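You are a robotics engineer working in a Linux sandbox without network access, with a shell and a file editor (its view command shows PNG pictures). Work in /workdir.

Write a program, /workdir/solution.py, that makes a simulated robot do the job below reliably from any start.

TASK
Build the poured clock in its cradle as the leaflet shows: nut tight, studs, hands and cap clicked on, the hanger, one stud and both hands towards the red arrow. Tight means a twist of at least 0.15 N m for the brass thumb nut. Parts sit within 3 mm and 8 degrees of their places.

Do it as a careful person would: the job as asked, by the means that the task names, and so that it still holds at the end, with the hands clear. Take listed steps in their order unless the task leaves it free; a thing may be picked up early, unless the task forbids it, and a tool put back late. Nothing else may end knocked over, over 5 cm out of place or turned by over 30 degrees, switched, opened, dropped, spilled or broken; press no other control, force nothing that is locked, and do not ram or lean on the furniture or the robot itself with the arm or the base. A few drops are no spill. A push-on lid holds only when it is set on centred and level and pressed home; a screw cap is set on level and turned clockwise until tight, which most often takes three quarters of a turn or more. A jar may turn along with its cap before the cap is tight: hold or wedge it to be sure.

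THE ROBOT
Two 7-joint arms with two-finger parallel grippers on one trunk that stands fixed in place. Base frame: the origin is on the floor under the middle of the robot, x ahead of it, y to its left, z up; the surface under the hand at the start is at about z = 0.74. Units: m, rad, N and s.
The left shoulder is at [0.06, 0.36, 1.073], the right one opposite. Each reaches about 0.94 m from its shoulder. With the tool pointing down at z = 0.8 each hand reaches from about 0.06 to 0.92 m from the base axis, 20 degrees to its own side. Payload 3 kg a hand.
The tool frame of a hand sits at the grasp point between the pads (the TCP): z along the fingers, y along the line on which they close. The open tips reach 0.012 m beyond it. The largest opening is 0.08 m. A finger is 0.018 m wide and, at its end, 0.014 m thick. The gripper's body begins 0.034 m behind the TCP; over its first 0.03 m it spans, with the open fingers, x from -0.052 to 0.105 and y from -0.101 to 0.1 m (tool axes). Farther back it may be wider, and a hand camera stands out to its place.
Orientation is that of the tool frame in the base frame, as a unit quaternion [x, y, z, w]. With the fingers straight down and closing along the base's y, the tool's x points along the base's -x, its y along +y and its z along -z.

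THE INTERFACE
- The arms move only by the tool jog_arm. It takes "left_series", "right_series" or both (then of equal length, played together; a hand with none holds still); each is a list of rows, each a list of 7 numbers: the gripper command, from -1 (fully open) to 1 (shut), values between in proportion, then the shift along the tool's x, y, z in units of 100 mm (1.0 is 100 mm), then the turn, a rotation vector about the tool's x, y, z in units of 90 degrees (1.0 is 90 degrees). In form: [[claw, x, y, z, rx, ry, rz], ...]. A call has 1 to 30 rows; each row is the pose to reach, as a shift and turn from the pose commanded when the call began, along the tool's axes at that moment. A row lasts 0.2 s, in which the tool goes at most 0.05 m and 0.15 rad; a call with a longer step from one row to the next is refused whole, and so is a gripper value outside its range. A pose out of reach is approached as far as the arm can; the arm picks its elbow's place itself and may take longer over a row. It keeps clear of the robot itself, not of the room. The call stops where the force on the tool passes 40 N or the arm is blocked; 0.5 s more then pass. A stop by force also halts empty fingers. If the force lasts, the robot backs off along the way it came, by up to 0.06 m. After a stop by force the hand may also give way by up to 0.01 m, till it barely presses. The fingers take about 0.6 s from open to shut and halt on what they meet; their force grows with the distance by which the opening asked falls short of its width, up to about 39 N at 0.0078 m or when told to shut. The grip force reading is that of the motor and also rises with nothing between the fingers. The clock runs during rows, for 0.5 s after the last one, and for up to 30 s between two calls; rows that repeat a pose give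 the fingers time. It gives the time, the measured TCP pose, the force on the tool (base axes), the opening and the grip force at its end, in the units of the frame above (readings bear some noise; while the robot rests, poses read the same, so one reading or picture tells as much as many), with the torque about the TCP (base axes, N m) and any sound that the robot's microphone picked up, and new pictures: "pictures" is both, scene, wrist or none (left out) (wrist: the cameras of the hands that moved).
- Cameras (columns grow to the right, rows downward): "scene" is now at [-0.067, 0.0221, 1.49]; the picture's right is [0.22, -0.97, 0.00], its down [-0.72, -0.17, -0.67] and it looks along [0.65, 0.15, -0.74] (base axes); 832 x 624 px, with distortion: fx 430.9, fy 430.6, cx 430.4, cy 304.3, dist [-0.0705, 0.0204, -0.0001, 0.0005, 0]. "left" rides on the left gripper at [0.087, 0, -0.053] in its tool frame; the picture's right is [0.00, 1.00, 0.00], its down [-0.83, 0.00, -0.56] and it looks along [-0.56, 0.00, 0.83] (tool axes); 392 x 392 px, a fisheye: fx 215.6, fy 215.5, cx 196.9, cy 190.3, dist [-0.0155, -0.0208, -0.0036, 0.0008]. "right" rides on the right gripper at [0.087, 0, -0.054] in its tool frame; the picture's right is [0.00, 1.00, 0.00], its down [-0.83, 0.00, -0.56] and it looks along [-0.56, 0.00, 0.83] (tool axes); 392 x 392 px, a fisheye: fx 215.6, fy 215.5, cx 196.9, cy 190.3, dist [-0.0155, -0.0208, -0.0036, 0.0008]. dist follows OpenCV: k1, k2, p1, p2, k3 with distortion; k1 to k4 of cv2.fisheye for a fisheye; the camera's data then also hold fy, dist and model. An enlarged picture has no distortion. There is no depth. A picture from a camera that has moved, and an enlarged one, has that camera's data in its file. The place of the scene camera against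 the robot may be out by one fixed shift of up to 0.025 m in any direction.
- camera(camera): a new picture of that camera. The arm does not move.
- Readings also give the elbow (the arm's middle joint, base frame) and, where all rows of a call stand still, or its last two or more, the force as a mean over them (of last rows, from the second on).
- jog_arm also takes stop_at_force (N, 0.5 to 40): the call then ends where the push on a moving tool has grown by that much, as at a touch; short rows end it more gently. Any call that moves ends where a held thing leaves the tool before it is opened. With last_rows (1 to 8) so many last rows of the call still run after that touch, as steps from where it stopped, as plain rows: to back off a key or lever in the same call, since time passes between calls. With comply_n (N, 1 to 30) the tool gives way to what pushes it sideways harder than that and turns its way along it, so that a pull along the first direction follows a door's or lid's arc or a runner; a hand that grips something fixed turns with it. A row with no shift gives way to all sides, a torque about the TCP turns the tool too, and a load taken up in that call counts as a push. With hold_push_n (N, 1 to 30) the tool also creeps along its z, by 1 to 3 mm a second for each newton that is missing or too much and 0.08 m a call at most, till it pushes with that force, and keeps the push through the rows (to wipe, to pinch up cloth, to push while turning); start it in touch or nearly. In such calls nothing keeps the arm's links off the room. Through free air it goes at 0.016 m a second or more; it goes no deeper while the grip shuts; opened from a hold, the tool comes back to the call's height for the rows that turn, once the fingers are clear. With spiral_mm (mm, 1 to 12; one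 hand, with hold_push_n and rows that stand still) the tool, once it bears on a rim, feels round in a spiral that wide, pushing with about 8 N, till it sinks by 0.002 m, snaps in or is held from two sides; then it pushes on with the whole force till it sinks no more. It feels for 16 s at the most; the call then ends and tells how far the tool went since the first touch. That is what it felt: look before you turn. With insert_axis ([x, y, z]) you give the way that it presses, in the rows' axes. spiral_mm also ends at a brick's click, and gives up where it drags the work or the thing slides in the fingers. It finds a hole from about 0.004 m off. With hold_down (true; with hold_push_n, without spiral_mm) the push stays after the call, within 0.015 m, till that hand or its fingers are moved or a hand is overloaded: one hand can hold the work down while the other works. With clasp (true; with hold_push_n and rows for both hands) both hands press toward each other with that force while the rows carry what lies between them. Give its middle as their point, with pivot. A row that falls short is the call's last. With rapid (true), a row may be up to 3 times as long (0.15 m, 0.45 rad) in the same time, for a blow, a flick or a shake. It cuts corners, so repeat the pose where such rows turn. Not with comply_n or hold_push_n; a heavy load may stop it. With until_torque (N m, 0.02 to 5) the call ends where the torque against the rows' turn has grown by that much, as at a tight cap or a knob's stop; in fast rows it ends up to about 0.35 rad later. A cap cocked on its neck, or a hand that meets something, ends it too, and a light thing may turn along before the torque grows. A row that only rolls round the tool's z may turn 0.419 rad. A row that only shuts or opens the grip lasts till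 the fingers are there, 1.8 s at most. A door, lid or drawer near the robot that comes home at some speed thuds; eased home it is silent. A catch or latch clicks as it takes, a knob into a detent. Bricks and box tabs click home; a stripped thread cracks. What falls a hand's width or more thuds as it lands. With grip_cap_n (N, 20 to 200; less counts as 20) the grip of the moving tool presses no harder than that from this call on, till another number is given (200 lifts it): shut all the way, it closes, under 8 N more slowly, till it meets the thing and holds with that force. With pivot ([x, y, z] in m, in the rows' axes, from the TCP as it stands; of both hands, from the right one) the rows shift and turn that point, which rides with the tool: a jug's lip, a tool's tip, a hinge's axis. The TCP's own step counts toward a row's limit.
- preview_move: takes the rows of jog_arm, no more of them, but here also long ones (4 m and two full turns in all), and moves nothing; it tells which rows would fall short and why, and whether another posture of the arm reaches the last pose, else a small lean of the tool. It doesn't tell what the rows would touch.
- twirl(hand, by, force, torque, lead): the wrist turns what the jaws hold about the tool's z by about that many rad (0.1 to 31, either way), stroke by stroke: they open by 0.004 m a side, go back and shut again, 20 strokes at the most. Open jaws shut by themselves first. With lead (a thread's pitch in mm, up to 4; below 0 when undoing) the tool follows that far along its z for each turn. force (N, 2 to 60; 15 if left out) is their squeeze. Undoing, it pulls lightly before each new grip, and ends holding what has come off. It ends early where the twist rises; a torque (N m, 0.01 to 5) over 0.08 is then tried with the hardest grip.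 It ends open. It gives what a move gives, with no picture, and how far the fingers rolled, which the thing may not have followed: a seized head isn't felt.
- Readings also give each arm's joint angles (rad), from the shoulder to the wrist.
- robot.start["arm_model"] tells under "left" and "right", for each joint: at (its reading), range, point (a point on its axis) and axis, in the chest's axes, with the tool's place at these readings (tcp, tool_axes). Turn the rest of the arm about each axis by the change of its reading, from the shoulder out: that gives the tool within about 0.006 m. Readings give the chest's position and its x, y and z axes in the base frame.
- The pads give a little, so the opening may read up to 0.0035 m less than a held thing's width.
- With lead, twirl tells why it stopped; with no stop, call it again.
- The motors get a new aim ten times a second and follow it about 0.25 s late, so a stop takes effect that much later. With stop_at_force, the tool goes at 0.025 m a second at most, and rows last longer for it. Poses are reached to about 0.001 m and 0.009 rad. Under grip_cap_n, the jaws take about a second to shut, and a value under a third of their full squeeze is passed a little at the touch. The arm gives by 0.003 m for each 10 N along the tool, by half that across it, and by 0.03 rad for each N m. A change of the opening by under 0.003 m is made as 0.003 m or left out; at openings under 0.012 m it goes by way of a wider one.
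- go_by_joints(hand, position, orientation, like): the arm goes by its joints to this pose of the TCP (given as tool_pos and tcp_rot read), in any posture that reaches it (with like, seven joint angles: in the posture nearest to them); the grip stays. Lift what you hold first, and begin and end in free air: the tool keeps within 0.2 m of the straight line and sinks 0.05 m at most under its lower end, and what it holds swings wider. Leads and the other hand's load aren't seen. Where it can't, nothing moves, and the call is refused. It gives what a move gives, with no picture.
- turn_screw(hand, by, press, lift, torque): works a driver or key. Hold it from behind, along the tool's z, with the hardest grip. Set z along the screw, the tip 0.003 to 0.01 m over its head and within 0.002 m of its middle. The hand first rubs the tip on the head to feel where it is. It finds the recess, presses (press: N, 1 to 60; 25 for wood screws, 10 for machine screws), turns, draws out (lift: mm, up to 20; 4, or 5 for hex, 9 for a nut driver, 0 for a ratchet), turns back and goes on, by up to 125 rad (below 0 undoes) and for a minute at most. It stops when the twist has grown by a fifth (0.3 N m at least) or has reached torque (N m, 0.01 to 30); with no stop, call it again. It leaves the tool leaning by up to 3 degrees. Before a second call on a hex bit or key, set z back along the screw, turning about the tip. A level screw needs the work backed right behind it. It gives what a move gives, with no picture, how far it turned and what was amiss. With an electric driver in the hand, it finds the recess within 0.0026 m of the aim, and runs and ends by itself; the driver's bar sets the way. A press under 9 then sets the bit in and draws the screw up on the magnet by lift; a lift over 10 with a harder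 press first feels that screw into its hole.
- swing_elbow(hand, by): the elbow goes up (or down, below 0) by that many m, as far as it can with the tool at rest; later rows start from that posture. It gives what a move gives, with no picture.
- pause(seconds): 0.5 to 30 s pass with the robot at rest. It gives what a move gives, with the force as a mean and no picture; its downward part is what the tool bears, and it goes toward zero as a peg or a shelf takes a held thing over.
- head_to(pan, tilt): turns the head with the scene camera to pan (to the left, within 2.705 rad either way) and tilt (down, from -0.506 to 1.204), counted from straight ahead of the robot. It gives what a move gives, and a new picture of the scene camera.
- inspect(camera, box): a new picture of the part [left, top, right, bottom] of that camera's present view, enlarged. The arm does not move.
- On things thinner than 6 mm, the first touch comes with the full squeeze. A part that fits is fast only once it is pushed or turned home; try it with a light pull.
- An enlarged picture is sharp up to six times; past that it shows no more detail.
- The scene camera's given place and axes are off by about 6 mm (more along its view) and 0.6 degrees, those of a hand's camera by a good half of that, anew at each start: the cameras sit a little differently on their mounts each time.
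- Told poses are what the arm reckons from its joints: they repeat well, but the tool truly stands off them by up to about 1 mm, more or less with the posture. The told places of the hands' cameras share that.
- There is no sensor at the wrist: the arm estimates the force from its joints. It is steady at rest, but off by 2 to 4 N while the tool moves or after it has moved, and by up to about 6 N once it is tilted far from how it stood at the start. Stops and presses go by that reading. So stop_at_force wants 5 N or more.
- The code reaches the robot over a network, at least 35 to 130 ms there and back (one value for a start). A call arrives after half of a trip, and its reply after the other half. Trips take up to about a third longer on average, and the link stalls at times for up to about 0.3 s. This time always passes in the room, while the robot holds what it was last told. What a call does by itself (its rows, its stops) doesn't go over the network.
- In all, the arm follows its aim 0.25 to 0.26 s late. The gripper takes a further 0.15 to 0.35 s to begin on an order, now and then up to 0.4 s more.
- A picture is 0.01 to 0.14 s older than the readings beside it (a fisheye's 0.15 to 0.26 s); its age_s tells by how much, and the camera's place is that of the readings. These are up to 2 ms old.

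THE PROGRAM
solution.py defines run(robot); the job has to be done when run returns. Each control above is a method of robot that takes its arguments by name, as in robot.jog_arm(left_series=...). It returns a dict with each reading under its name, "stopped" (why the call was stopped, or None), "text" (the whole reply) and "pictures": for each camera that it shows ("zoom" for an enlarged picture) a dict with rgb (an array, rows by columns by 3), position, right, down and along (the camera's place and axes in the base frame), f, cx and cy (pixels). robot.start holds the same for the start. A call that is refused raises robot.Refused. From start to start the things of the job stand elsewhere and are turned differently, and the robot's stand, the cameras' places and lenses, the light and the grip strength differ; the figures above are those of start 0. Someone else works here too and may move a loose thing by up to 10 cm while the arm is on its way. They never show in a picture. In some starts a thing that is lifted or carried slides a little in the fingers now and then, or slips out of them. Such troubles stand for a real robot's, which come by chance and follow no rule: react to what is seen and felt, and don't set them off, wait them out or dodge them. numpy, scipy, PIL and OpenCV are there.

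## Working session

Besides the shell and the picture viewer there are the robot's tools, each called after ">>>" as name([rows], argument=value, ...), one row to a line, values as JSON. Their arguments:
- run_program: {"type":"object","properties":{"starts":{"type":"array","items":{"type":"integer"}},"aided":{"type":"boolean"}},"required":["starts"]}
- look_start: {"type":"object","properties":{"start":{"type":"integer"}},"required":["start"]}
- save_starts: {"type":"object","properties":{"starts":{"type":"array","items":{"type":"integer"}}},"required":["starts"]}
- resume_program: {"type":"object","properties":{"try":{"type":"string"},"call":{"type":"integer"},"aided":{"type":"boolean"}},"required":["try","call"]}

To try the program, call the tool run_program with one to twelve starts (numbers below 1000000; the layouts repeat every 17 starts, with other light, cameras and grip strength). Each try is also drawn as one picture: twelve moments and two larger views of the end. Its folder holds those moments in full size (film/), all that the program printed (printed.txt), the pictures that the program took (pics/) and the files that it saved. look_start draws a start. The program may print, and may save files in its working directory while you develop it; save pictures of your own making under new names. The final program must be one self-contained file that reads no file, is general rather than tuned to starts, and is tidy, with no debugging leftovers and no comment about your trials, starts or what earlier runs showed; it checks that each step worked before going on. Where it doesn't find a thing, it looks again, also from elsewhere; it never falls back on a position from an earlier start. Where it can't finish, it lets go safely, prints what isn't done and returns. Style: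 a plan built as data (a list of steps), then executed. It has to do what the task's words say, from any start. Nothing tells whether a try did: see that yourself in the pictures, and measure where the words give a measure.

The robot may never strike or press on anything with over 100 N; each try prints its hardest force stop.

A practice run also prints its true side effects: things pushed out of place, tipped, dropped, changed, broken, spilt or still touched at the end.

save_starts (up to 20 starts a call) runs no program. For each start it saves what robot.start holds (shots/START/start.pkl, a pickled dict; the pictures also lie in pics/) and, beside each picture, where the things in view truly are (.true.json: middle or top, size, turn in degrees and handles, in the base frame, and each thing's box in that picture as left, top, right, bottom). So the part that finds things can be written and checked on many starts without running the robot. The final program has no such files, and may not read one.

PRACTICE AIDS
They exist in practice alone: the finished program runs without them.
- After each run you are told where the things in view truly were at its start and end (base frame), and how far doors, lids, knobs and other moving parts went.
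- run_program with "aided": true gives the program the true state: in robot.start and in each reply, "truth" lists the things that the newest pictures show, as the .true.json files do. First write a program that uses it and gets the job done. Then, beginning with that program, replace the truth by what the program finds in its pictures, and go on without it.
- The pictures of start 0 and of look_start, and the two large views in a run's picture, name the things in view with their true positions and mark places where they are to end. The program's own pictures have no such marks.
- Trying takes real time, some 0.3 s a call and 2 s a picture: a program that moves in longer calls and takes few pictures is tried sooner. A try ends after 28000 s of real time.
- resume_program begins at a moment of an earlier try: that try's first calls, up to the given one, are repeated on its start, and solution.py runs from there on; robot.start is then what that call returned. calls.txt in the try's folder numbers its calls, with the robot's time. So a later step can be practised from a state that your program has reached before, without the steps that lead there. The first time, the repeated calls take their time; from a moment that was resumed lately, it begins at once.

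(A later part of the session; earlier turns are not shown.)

```bash
cd /workdir; cat src/c_parts.py src/e_survey.py; cat dev/hook.py; cat dev/lg
```

```text
# ---------------------------------------------------------------- the parts

# A part's frame has its origin in the middle of the underside (for a stud: of its head), z along the shaft
# and x towards the hanger, the arrow or the tip. The cradle's origin is on the table, under the nest.

def pointer(cue, length):
    """The shape of a clock hand."""
    sections = [*np.linspace((4, 4.7), (length - 8, 3.5), 12), (length, 0)]
    return [(cue, np.vstack([block([x], [-half, half], [0.8, 3]) for x, half in sections])), (cue, drum(8.2, 0, 4))]


def facing_sides():
    """The edges of both finger pads, fully open, as their own camera sees them (tool frame)."""
    edges = MM * np.array([[(9.3, 41.5, 9.35), (9.3, 46.5, 9.35)], [(9.7, 48.75, 8.3), (9.7, 48.9, -4.2)],
                           [(8.5, 48, -5.7), (-6.5, 47.85, -5.7)], [(-7.6, 46, -5.63), (-7.6, 42, -5.63)]])
    return [("dark", (edge * [1, side, 1])[::side]) for edge in edges for side in (1, -1)]


def placed(shape, pose):
    return [(cue, pose(solid)) for cue, solid in shape]


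def points_of(shape):
    return np.vstack([solid for _, solid in shape])


PADS = facing_sides()
CASE = np.vstack([block([-27.7, 27.7], [-26.5, 26.5], [1, 14.6]), block([-26.5, 26.5], [-27.7, 27.7], [1, 14.6]),
                  block([-26.5, 26.5], [-26.5, 26.5], [0, 15.7])])
HANGER = block([28, 46], [-8, 8], [0, 2])
SHAFT = [("brass", drum(4.6, 16, 30)), (None, drum(2.5, 31, 38)), ("brass", drum(1.5, 38, 47))]
BASE = [("brass", block([-101.2, 131.2], [-101.2, 101.2], [0, 18])),
        ("red", np.vstack([block([99.5], [-12.5, 12.5], [18]), block([128], [0], [18])]))]
POSTS = [("dark", drum(6.7, 21, 45.6, at=corner)) for corner in product((-50, 50), repeat=2)]
NEST = [block([-33, 33], [-33, 33], [30])] + [block([17 * x, 33 * x], [17 * y, 33 * y], [37])
                                              for x, y in product((-1, 1), repeat=2)]
STUD = [("shiny brass", np.vstack([drum(2.45, 0, -4), drum(1.5, -5.4)])),
        ("shiny brass", np.vstack([drum(6.42, 0, 8), drum(5.7, 8.7)]))]
NUT = [("shiny brass", drum(11.2, 0, 9.1)), ("dark", drum(4.3, 9.1))]
CAP = [("red", np.vstack([drum(6.46, 0.1, 8.1), drum(5.8, 8.75)]))]
PERCH = [block([-5.5, 5.5], [-5.5, 5.5], [0]), block([0, 62], [-2, 2], [0.8])]  # the stand under each clock hand
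HOLE_CIRCLE = 71.3


def tipped(tilt, ways=(0,), yaws=(0,)):
    """Turns by a tilt towards each of the ways, of a thing with each of the yaws (all in degrees)."""
    return [Pose(rot=turn(z=way * DEG) @ turn(y=tilt * DEG) @ turn(z=yaw * DEG)) for way, yaw in product(ways, yaws)]


def aslant(*tilts):
    """How a round part may lean on something."""
    return [(tipped(tilt, range(0, 360, 45)), (10, 10, 0.1)) for tilt in tilts]


def tumbled(length):
    """How a dropped clock hand may lie: propped up or on edge, and with its ends mistaken from afar."""
    lies = [Pose(rot=turn(y=pitch * DEG) @ turn(x=roll * DEG))
            for pitch, roll in ((0, 0), (-20, 0), (20, 0), (38, 0), (0, 35), (0, -35), (6, 65), (6, -65), (6, 90))]
    return [([end @ lie for end in (Pose(), flat(((length - 16) * MM, 0, 0), np.pi)) for lie in lies], (10, 6, 6))]


# The ways in which a thing may rest: turns about its middle, and by how many degrees it may differ from them.
UPRIGHT = [(tipped(0), (0.5, 0.5, 0.1))]
LYING, ON_PIN_AND_RIM = ([(tipped(tilt, range(0, 360, 30)), (0.5, 0.5, 10))] for tilt in (90, 48))
LEANING = [(tipped(26, range(0, 360, 60)), (6, 6, 0.1))]
SQUARE = [(tipped(0, range(0, 90, 15)), 6)]
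PROPPED = [(tipped(26, range(0, 360, 45), range(0, 90, 30)), 9)]
POINTING = [(tipped(0), (2, 2, 5)), (tipped(20), 5)]


class Part:
    """A kind of thing. The fingers take it by a body of this width and height, keeping off its lowest part.

    It stands a foot above the ground, and can be taken alike from so many sides (0: it is round).
    It is looked for in its odd rests only if none of the usual ones fits well.
    """

    def __init__(self, shape, rests, width, height, foot=0.0, sides=0, keep_off=-np.inf, middle=None, odd_rests=()):
        self.shape, self.rests, self.odd_rests, self.sides = shape, rests, odd_rests, sides
        self.rolls = any(pose.tilt > 80 * DEG for poses, _ in rests for pose in poses)
        self.width, self.height, self.foot, self.keep_off = MM * np.array([width, height, foot, keep_off])
        self.middle = MM * np.array(middle or (0, 0, height / 2))
        self.size = norm(points_of(shape), axis=1).max()


PARTS = {
    "cradle": Part(BASE + POSTS, [(tipped(0), (0.1, 0.1, 3))], 200, 18, sides=1, middle=(109, 0, 18)),
    "movement": Part([("dark", CASE)] + SHAFT, SQUARE, 56, 16, sides=4, keep_off=3.5, odd_rests=PROPPED),
    "face": Part([("blue", drum(85, 0, 6, count=90))], [(tipped(0), (1.5, 1.5, 0.1))], 170, 6),
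    "nut": Part(NUT, UPRIGHT + LEANING, 22.5, 9, keep_off=2, odd_rests=LYING + aslant(55)),
    "stud": Part(STUD, UPRIGHT + LYING + ON_PIN_AND_RIM, 13, 8.7, foot=5.4, odd_rests=aslant(22, 120, 150)),
    "yellow hand": Part(pointer("yellow", 44), POINTING, 16, 4, foot=8, sides=2, keep_off=-1, odd_rests=tumbled(44)),
    "white hand": Part(pointer("white", 62.3), POINTING, 16, 4, foot=8, sides=2, keep_off=-1, odd_rests=tumbled(62)),
    "cap": Part(CAP, UPRIGHT + LYING, 13, 8.75, odd_rests=aslant(28, 58)),
}


def identify(kind, views, rough, doubt):
    """The pose of a thing whose middle is within about this doubt (mm) of where the rough pose has it."""
    part = PARTS[kind]
    middle = Pose(rough(part.middle), rough.rot) if kind != "cradle" else rough @ Pose(part.middle)

    def fitted(rests):
        return likeliest(views, part.shape, [guess(middle @ pose @ Pose(-part.middle), (doubt, doubt, 4), turns)
                                             for poses, turns in rests for pose in poses])

    found = fitted(part.rests)
    if found.support < 0.75 and part.odd_rests:
        found = max(found, fitted(part.odd_rests), key=lambda estimate: estimate.support)
    if kind == "movement":
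        quarters = [found.pose @ flat((0, 0, 0), yaw) for yaw in np.arange(4) * 90 * DEG]
        return found._replace(pose=max(quarters, key=lambda pose: hanger_clarity(views, pose)))
    alike_both_ways = kind == "cap" or kind == "stud" and found.pose.tilt < 30 * DEG  # by the outline
    if alike_both_ways and top_roughness(views, found.pose) > 0.05:
        flipped = found.pose @ Pose(2 * part.middle, turn(x=np.pi))
        return likeliest(views, part.shape, [guess(flipped, 1.5, 0.5)])
    return found


def hanger_clarity(views, pose):
    """How clearly edges show where the hanger of a movement in this pose would have them."""
    clarity = []
    for view in views:
        outline = view.outline([("dark", HANGER), (None, CASE * [1.08, 1.08, 1])], pose, 3)
        pixels = view.project(outline.points)[:, None] + np.arange(-3, 4)[:, None] * outline.normals[:, None]
        clarity.extend(np.minimum(np.ptp(np.nan_to_num(view.contrast(outline, pixels, 1)), axis=1), 0.1))
    return np.sum(clarity) / (len(clarity) + 20)


def top_roughness(views, pose):
    """How uneven the top of a stud or cap looks, if it shows. It is plain unless it is the pin's or the hole's side."""
    views = [view for view in views if (eye := pose.inverse(view.camera.at))[2] > 0.4 * norm(eye)]
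    points = np.vstack([drum(radius, 9, count=24) for radius in (1, 2, 3, 4)])
    plane = np.c_[points[:, :2], np.ones(len(points))]
    shades = [np.nan_to_num(np.log(view.sample(pose(points)[None])[0].sum(1))) for view in views]
    return min(((shade - plane @ np.linalg.lstsq(plane, shade, rcond=None)[0]).std() for shade in shades), default=0)


def hole_bearing(views, face):
    """The bearing of one of the four stud holes of the face."""
    rings = np.array([face(drum(HOLE_CIRCLE + offset, 6, count=720)) for offset in (-0.8, 0, 0.8)])
    quarters = [CUES["hole"](*cv2.split(view.sample(rings))).mean(0).reshape(4, -1) for view in views]
    profile = np.nanmean(np.concatenate(quarters), axis=0)
    return face.yaw + np.argmax(sum(np.roll(profile, step) for step in range(-3, 4))) * 0.5 * DEG


# ---------------------------------------------------------------- the bench from afar

BOARD = TABLE + 9 * MM
BENCH = np.dstack([*np.mgrid[310:1050, -660:700] * MM, np.full((740, 1360), BOARD)])  # a map with cells of 1 mm


def cells(points):
    """The rows and columns of the map for these points."""
    index = np.clip(np.rint((points[..., :2] - BENCH[0, 0, :2]) / MM), 0, np.array(BENCH.shape[:2]) - 1).astype(int)
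    return index[..., 0], index[..., 1]


def opened(mask, size):
    return cv2.morphologyEx(mask.astype(np.uint8), cv2.MORPH_OPEN, np.ones((size, size), np.uint8)) > 0


def closed(mask, size):
    return ~opened(~mask, size)


def grown(values, size):
    return cv2.dilate(values * np.float32(1), np.ones((size, size), np.uint8)).astype(values.dtype)


def hulls(mask, least):
    """The convex hulls of those patches of a mask that cover at least this many cells."""
    contours, _ = cv2.findContours(mask.astype(np.uint8), cv2.RETR_EXTERNAL, cv2.CHAIN_APPROX_SIMPLE)
    filled = np.zeros(mask.shape, np.uint8)
    for contour in contours:
        if cv2.contourArea(contour) >= least:
            cv2.fillConvexPoly(filled, cv2.convexHull(contour), 1)
    return filled > 0


def spots(mask, radius):
    """The middles of the patches of a mask that are about this large or larger, the fullest first."""
    smooth = cv2.blur(cv2.blur(mask.astype(np.float32), (radius * 3 // 2 | 1,) * 2), (radius * 3 // 2 | 1,) * 2)
    tops = (smooth > 0.55) & (smooth >= grown(smooth, 3 * radius | 1) - 0.02)
    middles = np.rint(cv2.connectedComponentsWithStats(tops.astype(np.uint8))[3][1:]).astype(int)
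    return [BENCH[row, column] for column, row in sorted(middles, key=lambda middle: -smooth[middle[1], middle[0]])]


def share(mask, points):
    return mask[cells(points)].mean()


class Terrain:
    """The height of whatever stands on each cell of the bench."""

    def __init__(self, heights, solids=()):
        self.heights, self.widened = heights.astype(np.float32), {}
        for solid in solids:
            outline = cv2.convexHull(np.int32(cells(solid)[::-1]).T)
            patch = cv2.fillConvexPoly(np.zeros_like(self.heights), outline, float(solid[:, 2].max()))
            self.heights = np.maximum(self.heights, patch)

    def clearance(self, points, margin):
        """How far the points stay above everything that is within the margin (mm) of them."""
        if margin not in self.widened:
            self.widened[margin] = grown(self.heights, 2 * margin + 1)
        return (points[..., 2] - self.widened[margin][cells(points)]).min(-1)


class Survey:
    """Where things lie, roughly, from views that one camera took from one place."""

    def __init__(self, views):
        self.eye = views[0].camera.at
        rgb = np.fmax.reduce([view.sample(BENCH) for view in views])
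        warmth = rgb[..., 0] / rgb[..., 2]
        tint = np.nanpercentile(warmth[::4, ::4], 25)
        grey = abs(warmth / tint - 1) < 0.05
        glaring = rgb.min(2) > 232
        rgb /= np.median(rgb[grey][::16], axis=0)  # the table's own colour becomes 1
        white = glaring | (rgb.min(2) > 1.15) & (abs(warmth / tint - 1.17) < 0.12)
        leaflet = np.maximum.accumulate(hulls(closed(white, 7) & (BENCH[..., 0] > 0.7), 6000), axis=0)
        self.bench = hulls(opened(grey, 15), 20000) & ~leaflet
        r, g, b = cv2.split(np.where(self.bench[..., None], rgb, 1))
        red, gold = g < 0.45 * r, closed((b < 0.5 * g) & (r > 0.85 * g), 5)
        yellow = gold & (g > 0.85) & (b < 0.36 * g)
        brown = opened((b < 0.55 * r) & ~gold & ~red, 7)
        base, black = hulls(brown, 12000), hulls(opened(np.maximum(r, b) < 0.42, 15), 1500)
        self.blue = hulls(closed(b > 1.2 * r, 5), 12000)
        boards = hulls(opened((b < 0.78 * r) & ~gold & ~red & ~base, 15), 6000)
        self.tops = np.where(hulls(closed(brown | self.blue, 9), 12000), 18, 9 * boards) * MM  # what bears a thing
        on_face = self.blue & ~grown(red, 5) & opened((b < 1.1 * r) | (b < 0.7 * g), 3)
        brass = closed(gold | on_face | (b < 0.65 * g) & (r > 0.85 * g) & (self.tops == 0), 7) & (self.blue | ~black)
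        self.ground = TABLE + np.maximum(9 * MM * self.standing(boards, -9 * MM), 1.6 * MM * leaflet.cumsum(0))
        self.ground[self.standing(brown & boards, 10 * MM)] = BOARD + 10 * MM
        self.things = {kind: [] for kind in PARTS}
        for spot in spots(self.blue, 75):
            self.add("face", spot, TABLE + 42 * MM)
        for spot in spots(black & ~self.blue, 28):
            self.add("movement", spot)
        for spot in spots(closed(red, 5), 5):
            if self.blue[cells(spot)] or not any(self.add_cradle(board, spot) for board in spots(base, 90)):
                self.add("cap", spot)
        for spot in spots(brass, 6):
            if share(yellow, drum(4, 0) + spot) < 0.5:
                large = share(brass, block(range(-12, 13), range(-12, 13), [0]) + spot) > 0.5
                self.add("nut" if large else "stud", spot)
        self.add_pointers("white hand", white | on_face & (b > 1.1))
        self.add_pointers("yellow hand", brass & grown(yellow, 7))
        if not self.things["yellow hand"]:
            self.add_pointers("yellow hand", brass & grown(yellow, 81))

    def lifted(self, spot, height):
        """Where a thing is that shows at this spot of the map, if it is at this height."""
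        return self.eye + (spot - self.eye) * (self.eye[2] - height) / (self.eye[2] - BOARD)

    def standing(self, mask, rise):
        """The footprint of slabs that show as this mask and reach this far up or down from the map."""
        return mask & mask[cells(self.eye + (BENCH - self.eye) / (1 - rise / (self.eye[2] - BOARD)))]

    def add(self, kind, spot, height=None, yaw=0.0, over=None):
        """Notes a thing whose middle shows at a spot. It is borne by what shows there, or at another spot.

        What shows just beyond the face may be on its rim or behind it, and is noted in both places.
        """
        part, heights = PARTS[kind], [height]
        if height is None:
            above, over = part.foot + part.middle[2], spot if over is None else over
            behind, under = cells(over), cells(self.lifted(over, BOARD + above))
            heights = [] if self.blue[behind] else [above + TABLE + self.tops[under]]
            heights += [above + TABLE + 52 * MM] if self.blue[behind] or self.blue[under] else []
        self.things[kind] += [flat(self.lifted(spot, height), yaw) @ Pose(-part.middle) for height in heights]

    def add_cradle(self, board, red):
        """Tells whether a red spot is the arrow on the cradle's board, and notes the cradle if so."""
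        offset = (self.lifted(red, TABLE + 18 * MM) - self.lifted(board, TABLE + 9 * MM))[:2]
        is_arrow = abs(norm(offset) - 94 * MM) < 14 * MM
        if is_arrow:
            self.add("cradle", red, TABLE + 18 * MM, bearing(offset))
        return is_arrow

    def add_pointers(self, kind, mask):
        """Notes the long, thin patches of a mask as clock hands. They are thickest at the hub."""
        _, labels, sizes, _ = cv2.connectedComponentsWithStats(closed(mask, 5).astype(np.uint8))
        outside = grown(np.pad(~self.bench, 1, constant_values=True), 5)[1:-1, 1:-1]
        for label in set(np.flatnonzero((sizes[:, 4] > 80) & (sizes[:, 4] < 1400))) - set(labels[outside]):
            points = BENCH[labels == label]
            axis = main_axis(points)
            along = (points - points.mean(0)) @ axis
            if 30 * MM < np.ptp(along) < 90 * MM and len(points) * MM ** 2 < 0.4 * np.ptp(along) ** 2:
                self.add(kind, points.mean(0) + (along.min() + 8 * MM) * axis, yaw=bearing(axis), over=points.mean(0))


class Head:
    """The head camera. Things that a hand has measured teach it where it really is."""

    DOUBT = np.r_[[16 * MM] * 3, [0.6 * DEG] * 3]
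    HALVES = [block([270, 1000], sides, [TABLE / MM]) for sides in ((-20, 690), (-640, 70))]

    def __init__(self, rig):
        self.rig, self.lessons = rig, {}
        self.optics = rig.call("head_to", pan=0.0, tilt=0.8)["pictures"]["scene"]
        self.told = self.camera = View(self.optics).camera

    def look(self, points):
        view = self.rig.zoom("scene", self.optics, self.camera.inverse(points))
        view.camera = self.camera
        return view

    def refresh(self):
        self.views = [self.look(half) for half in self.HALVES]
        self.survey = Survey(self.views)

    def learn(self, kind, seen, true):
        """Corrects the camera's place by a thing that was seen in one pose and measured in another."""
        middle, spread = PARTS[kind].middle, 4 * MM if kind == "movement" else 1.5 * MM
        ray = self.camera.inverse(seen(middle))
        self.lessons[kind] = ray / norm(ray) / spread, true(middle)

        def misses(change):
            camera = nudged(self.told, change * self.DOUBT)
            return np.concatenate([change, *(np.cross(ray, camera.inverse(at)) for ray, at in self.lessons.values())])

        self.camera = nudged(self.told, least_squares(misses, np.zeros(6), loss="soft_l1", f_scale=2).x * self.DOUBT)
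        for view in self.views:
            view.camera = self.camera
        self.survey = Survey(self.views)


# ---- dev only
import pickle, builtins, time, traceback, os, io, sys, copy
np.set_printoptions(precision=4, suppress=True, linewidth=250)
_log=open('log.txt','w'); os.makedirs('obs',exist_ok=True)
D=dict(calls=0,obs=0,quiet=0,truth={},t0=time.time(),views=[])
def log(*a): builtins.print(*a,file=_log,flush=True)
def print(*a): builtins.print(*a); log('>>>',*a)
def ps(p): return f"{(p.at*1000).round(1)} yaw {p.yaw/DEG:.1f} tilt {p.tilt/DEG:.1f}"
def ts(p): return f"{(p.at*1000).round(1)} hd {wrap(bearing(p.rot[:,1])-np.pi/2)/DEG:.0f} ln {np.arcsin(p.rot[2,0])/DEG:.0f} rl {np.arcsin(p.rot[2,1])/DEG:.0f}"
def who():
    f=sys._getframe(2); out=[]
    while f:
        n=f.f_code.co_name
        if n not in ('follow','call','zoom','wrapped','run','carry_out','<module>','_','<lambda>','<listcomp>','<genexpr>','move') and f.f_code.co_filename==who.__code__.co_filename: out.append(n)
        f=f.f_back
    return '<'.join(out[:2])
def patch(obj,name):
    def deco(fn):
        old=obj[name] if isinstance(obj,dict) else getattr(obj,name)
        def wrapped(*a,**k): return fn(old,*a,**k)
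        if isinstance(obj,dict): obj[name]=wrapped
        else: setattr(obj,name,wrapped)
    return deco
@patch(Rig,'call')
def _(old,self,control,**k):
    D['calls']+=1; r=old(self,control,**k); D['last']=r
    for t in r.get('truth') or []: D['truth'].setdefault(D['calls'],[]).append(t)
    if control not in('inspect','camera'):
        side=k.get('hand') or ('left' if 'left_series' in k else 'right'); arm=self.arms[side=='right']
        extra=(r['stopped'] or '')[:60]+' '+str(r.get('heard') or '')+(f" rolled {r.get('fingers rolled')} M{r[side+'_moment']}" if control=='twirl' else '')
        log(f"{D['calls']} {r['time']:.0f}s {who().replace('_<','')} {side[0]} {ts(arm.pose)} F{arm.force.round(0)} w{arm.reading('grip_width')*1000:.1f} {extra}"+(f" J{np.round(arm.reading('joint angles'),1)} e{arm.reading('elbow')[2]:.2f}" if 'travel' in who() or control=='go_by_joints' else ''))
        for l in r['text'].split('\n'):
            if 'out of reach' in l or 'left the' in l or 'slid' in l or 'slip' in l: log('   !!',l)
    return r
def overlay(view,shape,pose,tag):
    im=cv2.resize(np.nan_to_num(view.rgb,nan=90).clip(0,255).astype(np.uint8),None,fx=1.5,fy=1.5,interpolation=cv2.INTER_CUBIC)
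    for p in view.project(view.outline(shape,pose,6).points):
        if abs(p).max()<3000: cv2.circle(im,tuple(((p+0.5)*1.5-0.5).round().astype(int).tolist()),1,(0,255,0),-1)
    cv2.putText(im,tag,(3,20),0,0.7,(255,0,255),2); cv2.imwrite(f"obs/{D['obs']:03d}.jpg",im[...,::-1]); D['obs']+=1
def near_truth(pose):
    if not D['truth']: return ''
    T=D['truth'][max(D['truth'])]
    if max(D['truth'])<D['calls']: return ''
    T=sorted((t for t in T if 'board' not in t['name'] and 'leaf' not in t['name']),key=lambda t:norm(np.array(t['centre'])-pose.at))[:2]
    return ' || '+' '.join(f"{t['name'].split()[-2 if 'hand' in t['name'] else -1]}{(np.array(t['centre'])*1000).round().astype(int).tolist()}y{wrap((t['yaw']+90)*DEG)/DEG:.0f}t{t['tilt']}" for t in T)
def record(views,shape,first,e):
    if SAVE: pickle.dump(([dict(rgb=np.nan_to_num(v.rgb,nan=0).round().clip(0,255).astype(np.uint8),cam=(v.camera.at,v.camera.rot),f=v.focal,m=v.middle) for v in views],shape,[(g.pose.at,g.pose.rot,g.cov) for g in first]),open(f"obs/{D['obs']:03d}.pkl",'wb'))
@patch(globals(),'observe')
def _(old,view,shape,est,**k):
    e=old(view,shape,est,**k)
    if not D['quiet']:
        log(f"   obs{D['obs']} {who().replace('_<','')} s{e.support:.2f} {ps(e.pose)} d{((e.pose.at-est.pose.at)*1000).round(1)}{near_truth(e.pose) if e.pose.at[2]>.5 else ''}"); record([view],shape,[est],e); overlay(view,shape,e.pose,f"{D['obs']} {e.support:.2f}")
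    return e
@patch(globals(),'likeliest')
def _(old,views,shape,guesses):
    D['quiet']+=1
    try: e=old(views,shape,guesses)
    finally: D['quiet']-=1
    log(f"   obs{D['obs']} {who().replace('_<','')} s{e.support:.2f} {ps(e.pose)} d{((e.pose.at-guesses[0].pose.at)*1000).round(1)}{near_truth(e.pose)}"); record(views,shape,guesses,e)
    for v in views: overlay(v,shape,e.pose,f"{D['obs']} {e.support:.2f}")
    return e
@patch(View,'is_dazzled')
def _(old,*a):
    r=old(*a)
    if r: log('   dazzled')
    return r
@patch(globals(),'plan_route')
def _(old,arms,terrain,part,start,goals,leans):
    t=time.time(); r=old(arms,terrain,part,start,goals,leans)
    log(f"   route {time.time()-t:.1f}s",'none' if not r else f"{r.arm.side} cost {r.cost:.2f} mid {(r.hold(part.middle)*1000).round(1)} pick {ts(r.pick)} place {ts(r.place)}"); return r
@patch(Head,'refresh')
def _(old,self):
    old(self); S=self.survey
    log('   survey',' '.join(f"{k[:3]}:{','.join(str((p.at[:2]*1000).round().astype(int).tolist()) for p in v)}" for k,v in S.things.items() if v).replace(', ',' '))
    im=np.nan_to_num(np.fmax.reduce([v.sample(BENCH) for v in self.views])).clip(0,255).astype(np.uint8)
    cv2.imwrite(f"obs/survey{D['calls']:04d}.jpg",im[::-1,::-1,::-1],[cv2.IMWRITE_JPEG_QUALITY,97,cv2.IMWRITE_JPEG_SAMPLING_FACTOR,cv2.IMWRITE_JPEG_SAMPLING_FACTOR_111111 if hasattr(cv2,'IMWRITE_JPEG_SAMPLING_FACTOR_111111') else cv2.IMWRITE_JPEG_SAMPLING_FACTOR_444])
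    T={str(t['centre']):t for c in (D['calls']-1,D['calls']) for t in D['truth'].get(c,[])}
    pickle.dump((S.eye,list(T.values())),open(f"obs/survey{D['calls']:04d}.pkl",'wb'))
    if D.pop('dropped',0): log('   TRUE',' '.join(f"{t['name'].split()[-2 if 'hand' in t['name'] else -1]}{(np.array(t['centre'])*1000).round().astype(int).tolist()}y{wrap((t['yaw']+90)*DEG)/DEG:.0f}t{t['tilt']}" for t in T.values() if D['kind'] in t['name']))
@patch(Job,'read_skew')
def _(old,self,*a):
    r=old(self,*a); log(f"   skew {self.skew/DEG:.1f} (clock yaw {self.clock.yaw/DEG:.1f})"); return r
SEATS=[None]+[st.seats[0] for st in PLAN[1:4]]+STUD_HOLES+[st.seats[0] for st in PLAN[8:]]
def dump(o,f):
    def enc(o):
        if isinstance(o,Seat): return ('@seat',SEATS.index(o))
        if isinstance(o,Pose): return ('@pose',o.at,o.rot)
        if isinstance(o,list): return [enc(x) for x in o]
        if isinstance(o,dict) and all(isinstance(x,Pose) for x in o.values()): return {k:enc(x) for k,x in o.items()}
        return o
    j=o; pickle.dump(dict(start=D['start'],calls=D['calls'],job={k:enc(v) for k,v in vars(j).items() if k not in('rig','arms','head','terrain')},heights=cv2.imencode('.png',((j.terrain.heights-TABLE)*10000).astype(np.uint16))[1],
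        arms=[{k:enc(v) for k,v in vars(a).items() if k in('aim','doubt','samples','lens','opening','load','hold')} for a in j.arms],
        head=j.head and {k:enc(v) for k,v in vars(j.head).items() if k in('lessons','optics','told','camera')}),open(f,'wb'))
def restore(robot,f):
    s=pickle.load(open(f,'rb'))
    def dec(o):
        if isinstance(o,tuple) and o and isinstance(o[0],str): return SEATS[o[1]] if o[0]=='@seat' else Pose(o[1],o[2])
        if isinstance(o,dict) and 'rgb' not in o and 'cradle' not in o: return {k:dec(x) for k,x in o.items()}
        return [dec(x) for x in o] if isinstance(o,list) else o
    class Fake: start=s['start']
    j=Job(Fake); j.rig.robot=robot; D['start']=s['start']; D['calls']=s['calls']
    j.rig.readings=robot.start if 'left_tool_pos' in robot.start else j.rig.call('pause',seconds=0.5)
    vars(j).update({k:dec(v) for k,v in s['job'].items()}); j.terrain=Terrain(cv2.imdecode(s['heights'],-1)[-740:]/10000+TABLE)
    for a,v in zip(j.arms,s['arms']): vars(a).update({k:dec(x) for k,x in v.items()})
    for a in j.arms:
        if norm(a.aim.at-a.pose.at)>0.004: a.take_measured(); a.opening=a.reading('grip_width')
    if s['head']: j.head=Head.__new__(Head); vars(j.head).update({k:dec(v) for k,v in s['head'].items()},rig=j.rig)
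    return j
_Job=Job
@patch(Job,'carry_out')
def _(old,self,step):
    i=[s is step for s in PLAN].index(True)
    if i<FIRST or i>LAST: return True
    dump(self,f'state{i}.pkl'); log(f"=== step {i} at call {D['calls']} real {time.time()-D['t0']:.0f}s: {step.text}"); return old(self,step)
_run=run
def run(robot):
    global Job
    D['robot']=robot; D['start']=dict(robot.start)
    if RESUME: j=restore(robot,f'/workdir/runs/{RESUME}/state{FIRST}.pkl'); Job=lambda r:j
    try: _run(robot)
    except Exception: print(traceback.format_exc()[-1500:])
    log(f"=== end at call {D['calls']} real {time.time()-D['t0']:.0f}s")
#!/bin/bash
# lg RUN [FIRSTSTEP [LASTSTEP]] : compact log
d=$(ls -d /workdir/runs/*$1* | tail -1)
sed -n "/=== step ${2:-[0-9]*} /,/=== step $((${3:-98}+1)) /p" $d/log.txt | grep -v "s travel\|s rise\|s grip\|s let_go\|s park\|s press${X:+\|$X}" | sed 's/stopped in row [0-9]* ([a-z]* hand): the force on the tool changed.*/TOUCH/; s/  */ /g; s/\[ /[/g; s/-0\b/0/g; s/\. /,/g; s/\.\]/]/g; s/identify<measure/ident/; s/check_load/load/; s/ tilt / t/; s/ yaw / y/' | cut -c1-${W:-150}
```

```bash
cd /workdir; dev/lg 059_start228 10 10 | head -70; echo; grep -n "park" runs/059_start228/log.txt | tail -20
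```

```text
=== step 10 at call 402 real 1125s: cap clicked on
 survey fac:[634 90] nut:[634 89],[691 64],[662 79] stu:[651 155],[595 24],[557 117] whi:[636 91] cap:[633 -287]
 obs102 fitted<identify s0.91 [633,-287.1 748.3] y0.0 t0.0 d[0.2 0.1 0.7] || cap[634, -287, 753]y-91t0 stud[599, 23, 794]y-131t0
 route 1.2s right cost 0.87 mid [0,0,11] pick [633,-287.1 764.3] hd 0 ln 0 rl 0 place [626,87.7 829.2] hd 36 ln 0 rl 0
 obs104 spot<sight s0.92 [633.4 -287.6 748.1] y0.0 t0.1 d[0.4 0.4 0.2] || cap[634, -287, 753]y-91t0 stud[599, 23, 794]y-131t0
 obs105 spot<sight s0.94 [633.5 -286.9 747.6] y0.0 t0.2 d[0.1 0.6 0.4] || cap[634, -287, 753]y-91t0 stud[599, 23, 794]y-131t0
418 960s lower<close_on r [633.2 -286.6 771.3] hd 0 ln 0 rl 0 F[1,0,0] w23.4 
419 962s lower<close_on r [633.7 -286.7 763.2] hd 0 ln 0 rl 0 F[1,0,0] w23.4 
 !! stopped in row 11 (right hand): the held thing left the tool; the commanded pose is now the measured one
>>> cap clicked on: the cap has slipped out of the fingers
 survey cra:[628 88] fac:[634 90] nut:[633 89],[691 64],[662 79] stu:[651 155],[595 24],[557 117] whi:[636 91]
 obs106 fitted<identify s0.75 [580.2 -11.8 745.7] y24.4 t89.9 d[-3.9 -3.8 5.7] || cap[584, -8, 746]y42t90 stud[599, 23, 794]y-131t0
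 route 3.8s none
 route 7.8s right cost 7.38 mid [-2,0,12.4] pick [425.8 -74.2 756,] hd 45 ln 50 rl 0 place [618.4 82.1 826.5] hd 36 ln -40 rl 0
 route 5.7s none
 route 6.7s none
>>> cap clicked on: there is no room for the fingers
 survey cra:[628 87] fac:[634 90] nut:[634 89],[691 64],[662 79] stu:[651 155],[595 24],[557 117] whi:[636 91]
 obs108 fitted<identify s0.79 [578.8 -10.9 746.2] y-143.6 t90.3 d[-4.3 -2.9 6.2] || cap[584, -8, 746]y42t90 stud[599, 23, 794]y-131t0
 route 3.7s none
 route 7.8s right cost 7.38 mid [-2,0,12.4] pick [425.8 -74.2 756,] hd 45 ln 50 rl 0 place [618.4 82.1 826.5] hd 36 ln -40 rl 0
 route 6.1s none
 route 6.8s none
>>> cap clicked on: there is no room for the fingers
 survey cra:[628 88] fac:[634 90] nut:[634 90],[691 64],[662 79] stu:[650 154],[595 24],[557 117] whi:[636 91]
 obs110 fitted<identify s0.79 [579.3 -11.5 746.1] y-129.9 t90.2 d[-4.8 -3.4 6.1] || cap[584, -8, 746]y42t90 stud[599, 23, 794]y-131t0
 route 3.5s none
 route 7.2s right cost 7.38 mid [-2,0,12.4] pick [425.8 -74.2 756,] hd 45 ln 50 rl 0 place [618.4 82.1 826.5] hd 36 ln -40 rl 0
 route 5.7s none
 route 6.5s none
>>> cap clicked on: there is no room for the fingers
 survey cra:[628 88] fac:[634 90] nut:[634 89],[691 64],[662 79] stu:[650 155],[595 24],[557 117] whi:[636 91]
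 obs112 fitted<identify s0.77 [580.3 -12,745.7] y17.1 t90.0 d[-3.8 -4,5.7] || cap[584, -8, 746]y42t90 stud[599, 23, 794]y-131t0
 route 3.7s none
 route 7.7s right cost 7.38 mid [-2,0,12.4] pick [425.8 -74.2 756,] hd 45 ln 50 rl 0 place [618.4 82.1 826.5] hd 36 ln -40 rl 0
 route 5.5s none
 route 6.7s none
>>> cap clicked on: there is no room for the fingers
 survey cra:[628 88] fac:[634 90] nut:[634 89],[691 64],[662 79] stu:[650 154],[595 24],[557 117] whi:[636 91]
 obs114 fitted<identify s0.80 [579,-10.7 746.1] y-134.6 t90.4 d[-5.1 -2.7 6.1] || cap[584, -8, 746]y42t90 stud[599, 23, 794]y-131t0
 route 3.7s none
 route 7.8s right cost 7.38 mid [-2,0,12.4] pick [425.8 -74.2 756,] hd 45 ln 50 rl 0 place [618.4 82.1 826.5] hd 36 ln -40 rl 0
 route 5.8s none
 route 6.7s none
>>> cap clicked on: there is no room for the fingers
 survey cra:[628 87] fac:[634 90] nut:[634 89],[691 64],[662 79] stu:[650 154],[595 24],[557 117] whi:[636 91]
 obs116 fitted<identify s0.79 [579.3 -11.5 745.9] y-130.4 t90.2 d[-4.8 -3.5 5.9] || cap[584, -8, 746]y42t90 stud[599, 23, 794]y-131t0
 route 3.7s none
 route 7.3s right cost 7.38 mid [-2,0,12.4] pick [425.8 -74.2 756,] hd 45 ln 50 rl 0 place [618.4 82.1 826.5] hd 36 ln -40 rl 0
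 route 5.6s none
 route 6.6s none
>>> cap clicked on: there is no room for the fingers
>>> Not done: cap clicked on
=== end at call 499 real 1514s

370:361 853s travel<park r [ 451.9 -447.   974.6] hd 1 ln 0 rl 0 F[ 2. -1.  1.] w29.8   J[ 0.2 -0.3 -0.4  2.7 -0.2  0.8 -0.1] e1.40
371:362 856s travel<park r [ 339.9 -500.1 1009.2] hd -15 ln 0 rl -0 F[ 1. -1.  0.] w29.8   J[-0.1 -0.7 -0.4  2.9 -0.3  1.   0. ] e1.36
398:388 905s travel<park r [ 451.6 -446.7  975.8] hd -17 ln -1 rl -0 F[2. 0. 0.] w25.0   J[ 0.4 -0.4 -0.6  2.7 -0.3  0.8  0.3] e1.39
399:389 908s travel<park r [ 340.9 -499.7 1010. ] hd -15 ln 0 rl 0 F[ 2. -0.  0.] w25.0   J[ 0.1 -0.8 -0.6  2.8 -0.5  1.1  0.2] e1.34
414:403 935s travel<park l [ 353.2  496.3 1003.7] hd 14 ln -0 rl -0 F[-0. -2.  0.] w29.4   J[-0.3 -0.6 -0.2  2.9 -0.1  0.9 -0.1] e1.37
415:404 937s travel<park l [ 339.7  500.7 1008.8] hd 15 ln -0 rl -0 F[-0. -1. -0.] w29.4   J[-0.3 -0.7 -0.2  2.9 -0.1  1.  -0.1] e1.37
437:425 977s travel<park r [ 355.  -496.8 1005.4] hd -12 ln 0 rl 0 F[ 2. -1.  0.] w9.9   J[ 0.1 -0.7 -0.5  2.8 -0.4  1.   0.1] e1.36
438:426 978s travel<park r [ 340.  -500.  1010.8] hd -15 ln 0 rl 0 F[ 2. -1.  1.] w9.9   J[ 0.  -0.8 -0.5  2.8 -0.4  1.   0.1] e1.35
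452:438 1028s travel<park r [ 385.5 -472.9  986.6] hd -3 ln -1 rl -0 F[ 2.  0. -2.] w79.7   J[ 0.1 -0.6 -0.4  2.8 -0.3  0.9 -0.1] e1.38
453:439 1030s travel<park r [ 340.1 -500.1 1009.7] hd -15 ln -0 rl 0 F[ 2. -0. -1.] w79.7   J[-0.1 -0.7 -0.4  2.9 -0.3  1.   0. ] e1.36
466:450 1076s travel<park r [ 404.  -468.7  987.6] hd -15 ln -1 rl 0 F[ 3. -0.  0.] w79.7   J[ 0.2 -0.5 -0.5  2.8 -0.3  0.8  0.2] e1.38
467:451 1079s travel<park r [ 341.1 -501.  1009. ] hd -15 ln -0 rl 0 F[ 1. -1.  1.] w79.7   J[ 0.  -0.8 -0.5  2.9 -0.4  1.   0.1] e1.35
480:462 1125s travel<park r [ 404.  -466.7  986.9] hd -8 ln -0 rl 0 F[ 2. -1. -0.] w79.7   J[ 0.2 -0.5 -0.5  2.8 -0.3  0.9  0.1] e1.38
481:463 1128s travel<park r [ 340.4 -500.1 1009.2] hd -15 ln -0 rl 0 F[ 1. -0. -1.] w79.7   J[ 0.  -0.8 -0.5  2.9 -0.4  1.   0.1] e1.35
494:474 1175s travel<park r [ 386.2 -472.1  986.6] hd -3 ln -1 rl -0 F[ 2. -1. -1.] w79.7   J[ 0.  -0.6 -0.4  2.8 -0.3  0.8 -0.1] e1.38
495:475 1177s travel<park r [ 340.3 -500.  1009.1] hd -15 ln -0 rl -0 F[ 1. -0. -1.] w79.7   J[-0.1 -0.7 -0.4  2.9 -0.3  1.   0. ] e1.36
508:486 1224s travel<park r [ 404.3 -467.9  987.3] hd -15 ln -1 rl -0 F[ 2. -0. -0.] w79.7   J[ 0.2 -0.5 -0.5  2.8 -0.3  0.8  0.2] e1.38
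509:487 1226s travel<park r [ 341.1 -500.3 1009.7] hd -15 ln 0 rl 0 F[ 2.  0. -0.] w79.7   J[ 0.  -0.8 -0.5  2.8 -0.4  1.   0.1] e1.35
523:498 1273s travel<park r [ 403.9 -467.3  987.3] hd -8 ln 0 rl 0 F[ 3. -1. -1.] w79.7   J[ 0.2 -0.5 -0.5  2.8 -0.3  0.9  0.1] e1.38
524:499 1276s travel<park r [ 340.1 -500.2 1008.5] hd -15 ln 0 rl 0 F[2. 0. 0.] w79.7   J[ 0.  -0.8 -0.5  2.9 -0.4  1.   0.1] e1.35
```

```bash
cd /workdir; sed -n '/=== step 10 /,$p' runs/059_start229/log.txt | grep "park\|>>>" | head -12;  sed -n '/=== step 3 /,$p' runs/059_start226/log.txt | grep "park\|>>>" | head -12; dev/mk 10 7 059_start228 10
```

```text
486 1105s travel<park l [372.6 495.7 999.7] hd 13 ln -0 rl -0 F[ 1.  0. -1.] w29.6   J[ 0.  -0.6 -0.4  2.8 -0.3  0.9  0.1] e1.37
487 1107s travel<park l [ 340.3  500.5 1009.6] hd 15 ln 0 rl -0 F[ 2.  0. -2.] w29.6   J[-0.1 -0.7 -0.4  2.9 -0.3  1.   0.1] e1.36
>>> cap clicked on: the cap has slipped out of the fingers
509 1150s travel<park r [ 391.8 -493.   995.9] hd -9 ln -2 rl 0 F[ 0.  0. -3.] w9.9   J[ 0.2 -0.6 -0.6  2.8 -0.4  0.9  0.1] e1.37
510 1152s travel<park r [ 342.  -501.6 1009.9] hd -15 ln 0 rl 0 F[-1.  0. -1.] w9.9   J[ 0.1 -0.8 -0.5  2.8 -0.4  1.   0.1] e1.35
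>>> cap clicked on: the cap is not where it was seen
521 1176s travel<park r [ 399.4 -482.8  987.6] hd -4 ln -1 rl -0 F[ 0. -0. -1.] w79.9   J[ 0.2 -0.6 -0.6  2.8 -0.4  0.9  0. ] e1.38
522 1178s travel<park r [ 340.5 -500.5 1010.3] hd -15 ln -0 rl -0 F[-0. -2. -2.] w79.9   J[ 0.1 -0.8 -0.5  2.8 -0.4  1.   0.2] e1.35
>>> cap clicked on: the cap is not where it was seen
532 1199s travel<park r [ 418.6 -478.9  987.3] hd -16 ln -1 rl -0 F[ 1. -1. -3.] w79.9   J[ 0.3 -0.5 -0.6  2.7 -0.4  0.9  0.3] e1.38
533 1202s travel<park r [ 339.6 -500.  1009.1] hd -15 ln -0 rl 0 F[-0. -2. -2.] w79.9   J[ 0.1 -0.8 -0.6  2.8 -0.5  1.1  0.2] e1.34
>>> cap clicked on: the cap is not where it was seen
81 177s travel<park r [ 421.2 -479.5  992.5] hd -9 ln -0 rl 0 F[-1. -0. -2.] w80.0   J[-0.1 -0.4 -0.2  2.7 -0.1  0.8 -0.1] e1.40
82 180s travel<park r [ 340.7 -500.  1010. ] hd -15 ln 0 rl -0 F[-2. -1. -2.] w80.0   J[-0.2 -0.7 -0.2  2.9 -0.2  1.  -0.1] e1.37
89 197s travel<park r [ 340.5 -499.8 1010.1] hd -15 ln 0 rl -0 F[-1. -2. -1.] w80.0   J[-0.2 -0.7 -0.3  2.9 -0.2  1.  -0. ] e1.36
>>> nut tight, a stud hole to the arrow: the nut has slipped out of the fingers
106 239s travel<park l [423.5 481.2 994.1] hd 10 ln -0 rl -0 F[ 0.  0. -1.] w10.0   J[ 0.4 -0.5 -0.8  2.7 -0.5  0.9  0.2] e1.38
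107 241s travel<park l [ 341.5  500.7 1010.4] hd 15 ln -0 rl -0 F[1. 0. 1.] w10.0   J[ 0.2 -0.8 -0.7  2.8 -0.6  1.1  0.2] e1.33
108 243s park<park l [ 340.1  500.3 1009.8] hd 15 ln -0 rl -0 F[-2. -1.  2.] w10.0   J[-0.2 -0.7 -0.2  2.9 -0.2  1.  -0.1] e1.37
>>> nut tight, a stud hole to the arrow: the nut is not where it was seen
119 266s travel<park r [ 341.2 -499.9 1010.9] hd -15 ln 0 rl -0 F[-1.  0. -2.] w80.0   J[-0.3 -0.7 -0.1  2.9 -0.1  1.  -0.1] e1.37
>>> nut tight, a stud hole to the arrow: the nut is not where it was seen
130 291s travel<park r [ 339.9 -499.7 1009.8] hd -15 ln 0 rl 0 F[-0. -1.  0.] w80.0   J[-0.2 -0.7 -0.2  2.9 -0.2  1.  -0.1] e1.37
>>> nut tight, a stud hole to the arrow: the nut is not where it was seen
=== step 10 at call 402 real 1125s: cap clicked on
```

>>> resume_program(try="059_start228", call=426, aided=true)

```text
start 228: the program ran to its end; ended at 1485 s after 312 calls; force stops 0; side effects: none; picture: runs/060_start228/film.png
truly, at the start (base frame, m): clock cradle middle [0.641, 0.084, 0.763], turned -114.0 degrees; black clock movement middle [0.35, 0.275, 0.764], turned 46.0 degrees; poured clock face middle [0.728, 0.35, 0.782], turned -90.0 degrees; brass thumb nut middle [0.545, -0.333, 0.753], turned 19.0 degrees; brass hour stud middle [0.719, -0.198, 0.756], turned 24.0 degrees; brass hour stud middle [0.757, -0.333, 0.756], turned 119.0 degrees; brass hour stud middle [0.645, -0.149, 0.756], turned -38.0 degrees; brass hour stud middle [0.789, -0.35, 0.756], turned 89.0 degrees; short yellow hand middle [0.637, -0.178, 0.759], turned -92.0 degrees; long white hand middle [0.645, -0.238, 0.759], turned -92.0 degrees; red centre cap middle [0.634, -0.287, 0.753], turned 179.0 degrees;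 clock hand board middle [0.673, -0.244, 0.749], turned -92.0 degrees; clock face board middle [0.678, 0.35, 0.759], turned -90.0 degrees
truly, at the end (base frame, m): clock cradle middle [0.641, 0.083, 0.763], turned -114.0 degrees; black clock movement middle [0.635, 0.086, 0.794], turned -114.0 degrees; poured clock face middle [0.627, 0.089, 0.789], turned -114.0 degrees; brass thumb nut middle [0.627, 0.089, 0.796], turned 45.0 degrees; brass hour stud middle [0.655, 0.154, 0.794], turned -25.0 degrees; brass hour stud middle [0.598, 0.024, 0.794], turned 139.0 degrees; brass hour stud middle [0.692, 0.06, 0.794], turned -77.0 degrees; brass hour stud middle [0.562, 0.117, 0.794], turned 37.0 degrees; short yellow hand middle [0.643, 0.082, 0.805], turned -115.0 degrees; long white hand middle [0.652, 0.079, 0.811], turned -114.0 degrees; red centre cap middle [0.627, 0.089, 0.818], turned -8.0 degrees
cap clicked on: the cap has slipped out of the fingers
cap clicked on: something is in the way at the cap
cap clicked on: the cap does not go into its place
The clock is built.
```

```bash
cd /workdir; X="lower<insert" dev/lg 060_start228 10 10 | grep -v "s insert" | head -70; dev/mk 10 7 059_start229 10
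```

```text
=== step 10 at call 402 real 947s: cap clicked on
 survey cra:[628 87] fac:[634 90] nut:[634 89],[691 64],[663 79] stu:[650 154],[595 24],[557 117] yel:[616 92] whi:[636 91]
 obs0 fitted<identify s0.69 [585.8 -5.8 745,] y-150.8 t89.8 d[1.7 1.2 5,] || cap[584, -8, 746]y42t90 stud[599, 23, 794]y-131t0
 obs2 fitted<identify s0.71 [585.8 -5.6 744.8] y-83.1 t85.9 d[3.7 1.4 4.3] || cap[584, -8, 746]y42t90 stud[599, 23, 794]y-131t0
 obs4 ident s0.78 [579.5 -11.5 745.8] y-82.4 t94.0 d[0,0.2 0.3] || cap[584, -8, 746]y42t90 stud[599, 23, 794]y-131t0
 route 3.9s none
 route 8.1s right cost 7.38 mid [-2,0,12.4] pick [425.8 -74.2 756,] hd 45 ln 50 rl 0 place [618.4 82.1 826.5] hd 36 ln -40 rl 0
 route 6.3s none
 route 7.8s none
 obs6 spot<sight s0.67 [580.3 -11.6 745.8] y-81.6 t93.9 d[0.8 0.2 0,] || cap[584, -8, 746]y42t90 stud[599, 23, 794]y-131t0
 obs7 spot<sight s0.77 [580.2 -11.3 745.6] y-81.0 t93.8 d[0.2 0.3 0.2] || cap[584, -8, 746]y42t90 stud[599, 23, 794]y-131t0
418 1032s lower<close_on r [580.8 -14.3 762.5] hd 70 ln -10 rl 0 F[1,0,0] w23.4 
419 1034s lower<close_on r [580.9 -14.3 754.7] hd 70 ln -10 rl 0 F[1,1,0] w23.4 
423 1041s lower<set_aside r [414.5 -85.4 804.1] hd 42 ln -16 rl 3 F[1,-2,0] w13.4 
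424 1047s lower<set_aside r [414.4 -85.7 760.4] hd 42 ln -16 rl 3 F[2,-1,1] w13.4 
425 1049s lower<set_aside r [414.4 -85.7 755,] hd 42 ln -16 rl 3 F[1,0,0] w13.4 TOUCH
 survey fac:[634 90] nut:[633 89],[691 64],[662 79] stu:[650 154],[595 24],[557 117] yel:[616 92] whi:[636 91] cap:[421 -79]
 obs8 fitted<identify s0.90 [414.4 -80.4 746.4] y-157.2 t90.1 d[-6.7 -1.8 6.4] || cap[420, -78, 747]y16t90 stud[599, 23, 794]y-131t0
 route 5.4s right cost 7.42 mid [-2,0,12.4] pick [426.5 -77,756,] hd 16 ln 50 rl 0 place [618.4 82.1 826.5] hd 36 ln -40 rl 0
 obs10 spot<sight s0.74 [414.8 -79.1 745.9] y-147.3 t90.0 d[0.4 1.4 0.5] || cap[420, -78, 747]y16t90 stud[599, 23, 794]y-131t0
442 1087s lower<close_on r [427.5 -75.3 762.9] hd 16 ln 50 rl 0 F[1,-1,0] w23.0 
443 1089s lower<close_on r [427.6 -75.6 755.2] hd 16 ln 50 rl 0 F[1,-1,0] w23.0 
 !! stopped in row 9 (right hand): the held thing left the tool; the commanded pose is now the measured one
>>> cap clicked on: the cap has slipped out of the fingers
 survey fac:[634 90] nut:[634 89],[691 64],[662 79] stu:[650 154],[594 24],[557 116] whi:[636 91] cap:[475 -3]
 obs11 fitted<identify s0.38 [642.2 102.4 816.9] y89.5 t90.0 d[16.2 14.7 3.1] || yellow[644, 82, 805]y-24t0 white[652, 78, 811]y-23t0
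 obs13 fitted<identify s0.39 [641.9 101.2 820.3] y175.5 t47.1 d[17.7 12.7 5.9] || yellow[644, 82, 805]y-24t0 white[652, 78, 811]y-23t0
 survey fac:[634 90] nut:[634 89],[691 64],[662 79] stu:[650 154],[594 24],[557 116] whi:[636 91] cap:[475 -3]
 obs15 fitted<identify s0.93 [476.3 -4.1 739.7] y0.0 t0.0 d[0.9 -1,0.3] || cap[477, -3, 744]y66t0 stud[599, 23, 794]y-131t0
 route 2.2s left cost 0.87 mid [0,0,11] pick [476.3 -4.1 755.3] hd -45 ln 0 rl 0 place [626,87.7 829.2] hd -24 ln 0 rl 0
 obs17 spot<sight s0.94 [477.5 -3.6 739.7] y0.0 t0.1 d[1.2 0.5 0,] || cap[477, -3, 744]y66t0 stud[599, 23, 794]y-131t0
 obs18 spot<sight s0.95 [477.8 -2.9 740,] y0.0 t0.1 d[0.3 0.6 0.3] || cap[477, -3, 744]y66t0 stud[599, 23, 794]y-131t0
478 1168s lower<close_on l [478.1 -3.1 763,] hd -45 ln 0 rl 0 F[-2,-2,2] w23.0 
479 1170s lower<close_on l [477.7 -3,757.9] hd -45 ln 0 rl 0 F[-1,-2,3] w23.0 TOUCH
>>> cap clicked on: something is in the way at the cap
 survey fac:[634 89] nut:[634 89],[691 64],[662 79] stu:[650 154],[595 23],[557 116] yel:[616 91] whi:[636 91] cap:[477 -3]
 obs19 fitted<identify s0.35 [623.1 64.5 812.8] y-4.8 t90.0 d[-3,-23.2 -1.1] || yellow[644, 82, 805]y-24t0 nut[627, 89, 796]y136t0
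 obs21 fitted<identify s0.32 [644.3 96.9 818.3] y159.3 t30.3 d[20.2 8.4 4,] || yellow[644, 82, 805]y-24t0 white[652, 78, 811]y-23t0
 survey fac:[634 89] nut:[634 89],[692 63],[662 79] stu:[650 154],[595 23],[557 116] yel:[616 91] whi:[636 91] cap:[477 -3]
 obs23 fitted<identify s0.91 [475.2 -2.9 739.8] y0.0 t0.0 d[-2.3 0.2 0.2] || cap[477, -3, 744]y66t0 stud[599, 23, 794]y-131t0
 route 2.4s left cost 0.87 mid [0,0,11] pick [475.1 -2.9 755.3] hd -45 ln 0 rl 0 place [626,87.7 829.2] hd -24 ln 0 rl 0
 obs25 spot<sight s0.95 [476.7 -3.3 741,] y0.0 t0.0 d[1.5 0.4 1.2] || cap[477, -3, 744]y66t0 stud[599, 23, 794]y-131t0
 obs26 spot<sight s0.95 [477.6 -2.6 740.5] y0.0 t0.2 d[0.9 0.6 0.5] || cap[477, -3, 744]y66t0 stud[599, 23, 794]y-131t0
510 1245s lower<close_on l [477.7 -2.6 764.4] hd -45 ln 0 rl 0 F[-1,-2,2] w22.4 
511 1247s lower<close_on l [478,-2.6 757.2] hd -45 ln 0 rl 1 F[-1,0,2] w22.4 TOUCH
 obs27 see_load<spot s0.83 [0.5 0.2 19.2] y180.0 t178.6 d[0.2 0.2 2.3]
 obs28 spot<sight s0.91 [627.4 89.2 812.4] y-23.8 t0.0 d[1.4 1.5 0,] || nut[627, 89, 796]y136t0 yellow[644, 82, 805]y-24t0
 obs29 see_load<spot s0.88 [0.5 0.2 19.1] y180.0 t179.4 d[0,0.1 0.1]
 obs30 spot<sight s0.88 [627.7 89.3 812.8] y-23.4 t0.1 d[0.2 0,0.3] || cap[626, 87, 825]y82t0 nut[627, 89, 796]y136t0
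>>> cap clicked on: the cap does not go into its place
 survey fac:[635 90] nut:[635 90],[692 64],[662 80] stu:[652 154],[558 117],[594 24] yel:[617 92] whi:[637 92]
 obs31 see_load<spot s0.87 [0.5 0.5 19.2] y180.0 t179.5 d[0,0.2 0.1]
 obs32 spot<sight s0.91 [629.5 89.2 812,] y-23.9 t0.0 d[3.4 1.4 0.3] || nut[629, 90, 796]y135t0 yellow[645, 82, 805]y-25t0
 obs33 see_load<spot s0.83 [0.5 0.2 19.3] y-180.0 t176.2 d[0,0.2 0.1]
 obs34 spot<sight s0.89 [629.6 90,812.2] y-24.1 t0.0 d[0.2 0.9 0.1] || cap[627, 88, 828]y82t6 nut[629, 90, 796]y135t0
 obs35 spot<glance s0.80 [629.1 89.2 813.6] y-23.6 t0.0 d[0.5 0.8 0.5] || cap[628, 89, 819]y82t0 nut[628, 89, 796]y135t0
698 1461s lower<press l [629.5 89.1 839.1] hd -30 ln 0 rl 0 F[0,0,2] w0.0 
699 1463s lower<press l [630,88.9 835.9] hd -30 ln 0 rl 0 F[-1,-1,2] w0.0 TOUCH
 obs36 spot<glance s0.78 [627.7 89.8 812.8] y-23.6 t0.0 d[-2,0.2 0.3] || cap[627, 89, 818]y82t0 nut[627, 89, 796]y135t0
>>> The clock is built.
=== end at call 714 real 1524s
=== step 10 at call 485 real 1266s: cap clicked on
```

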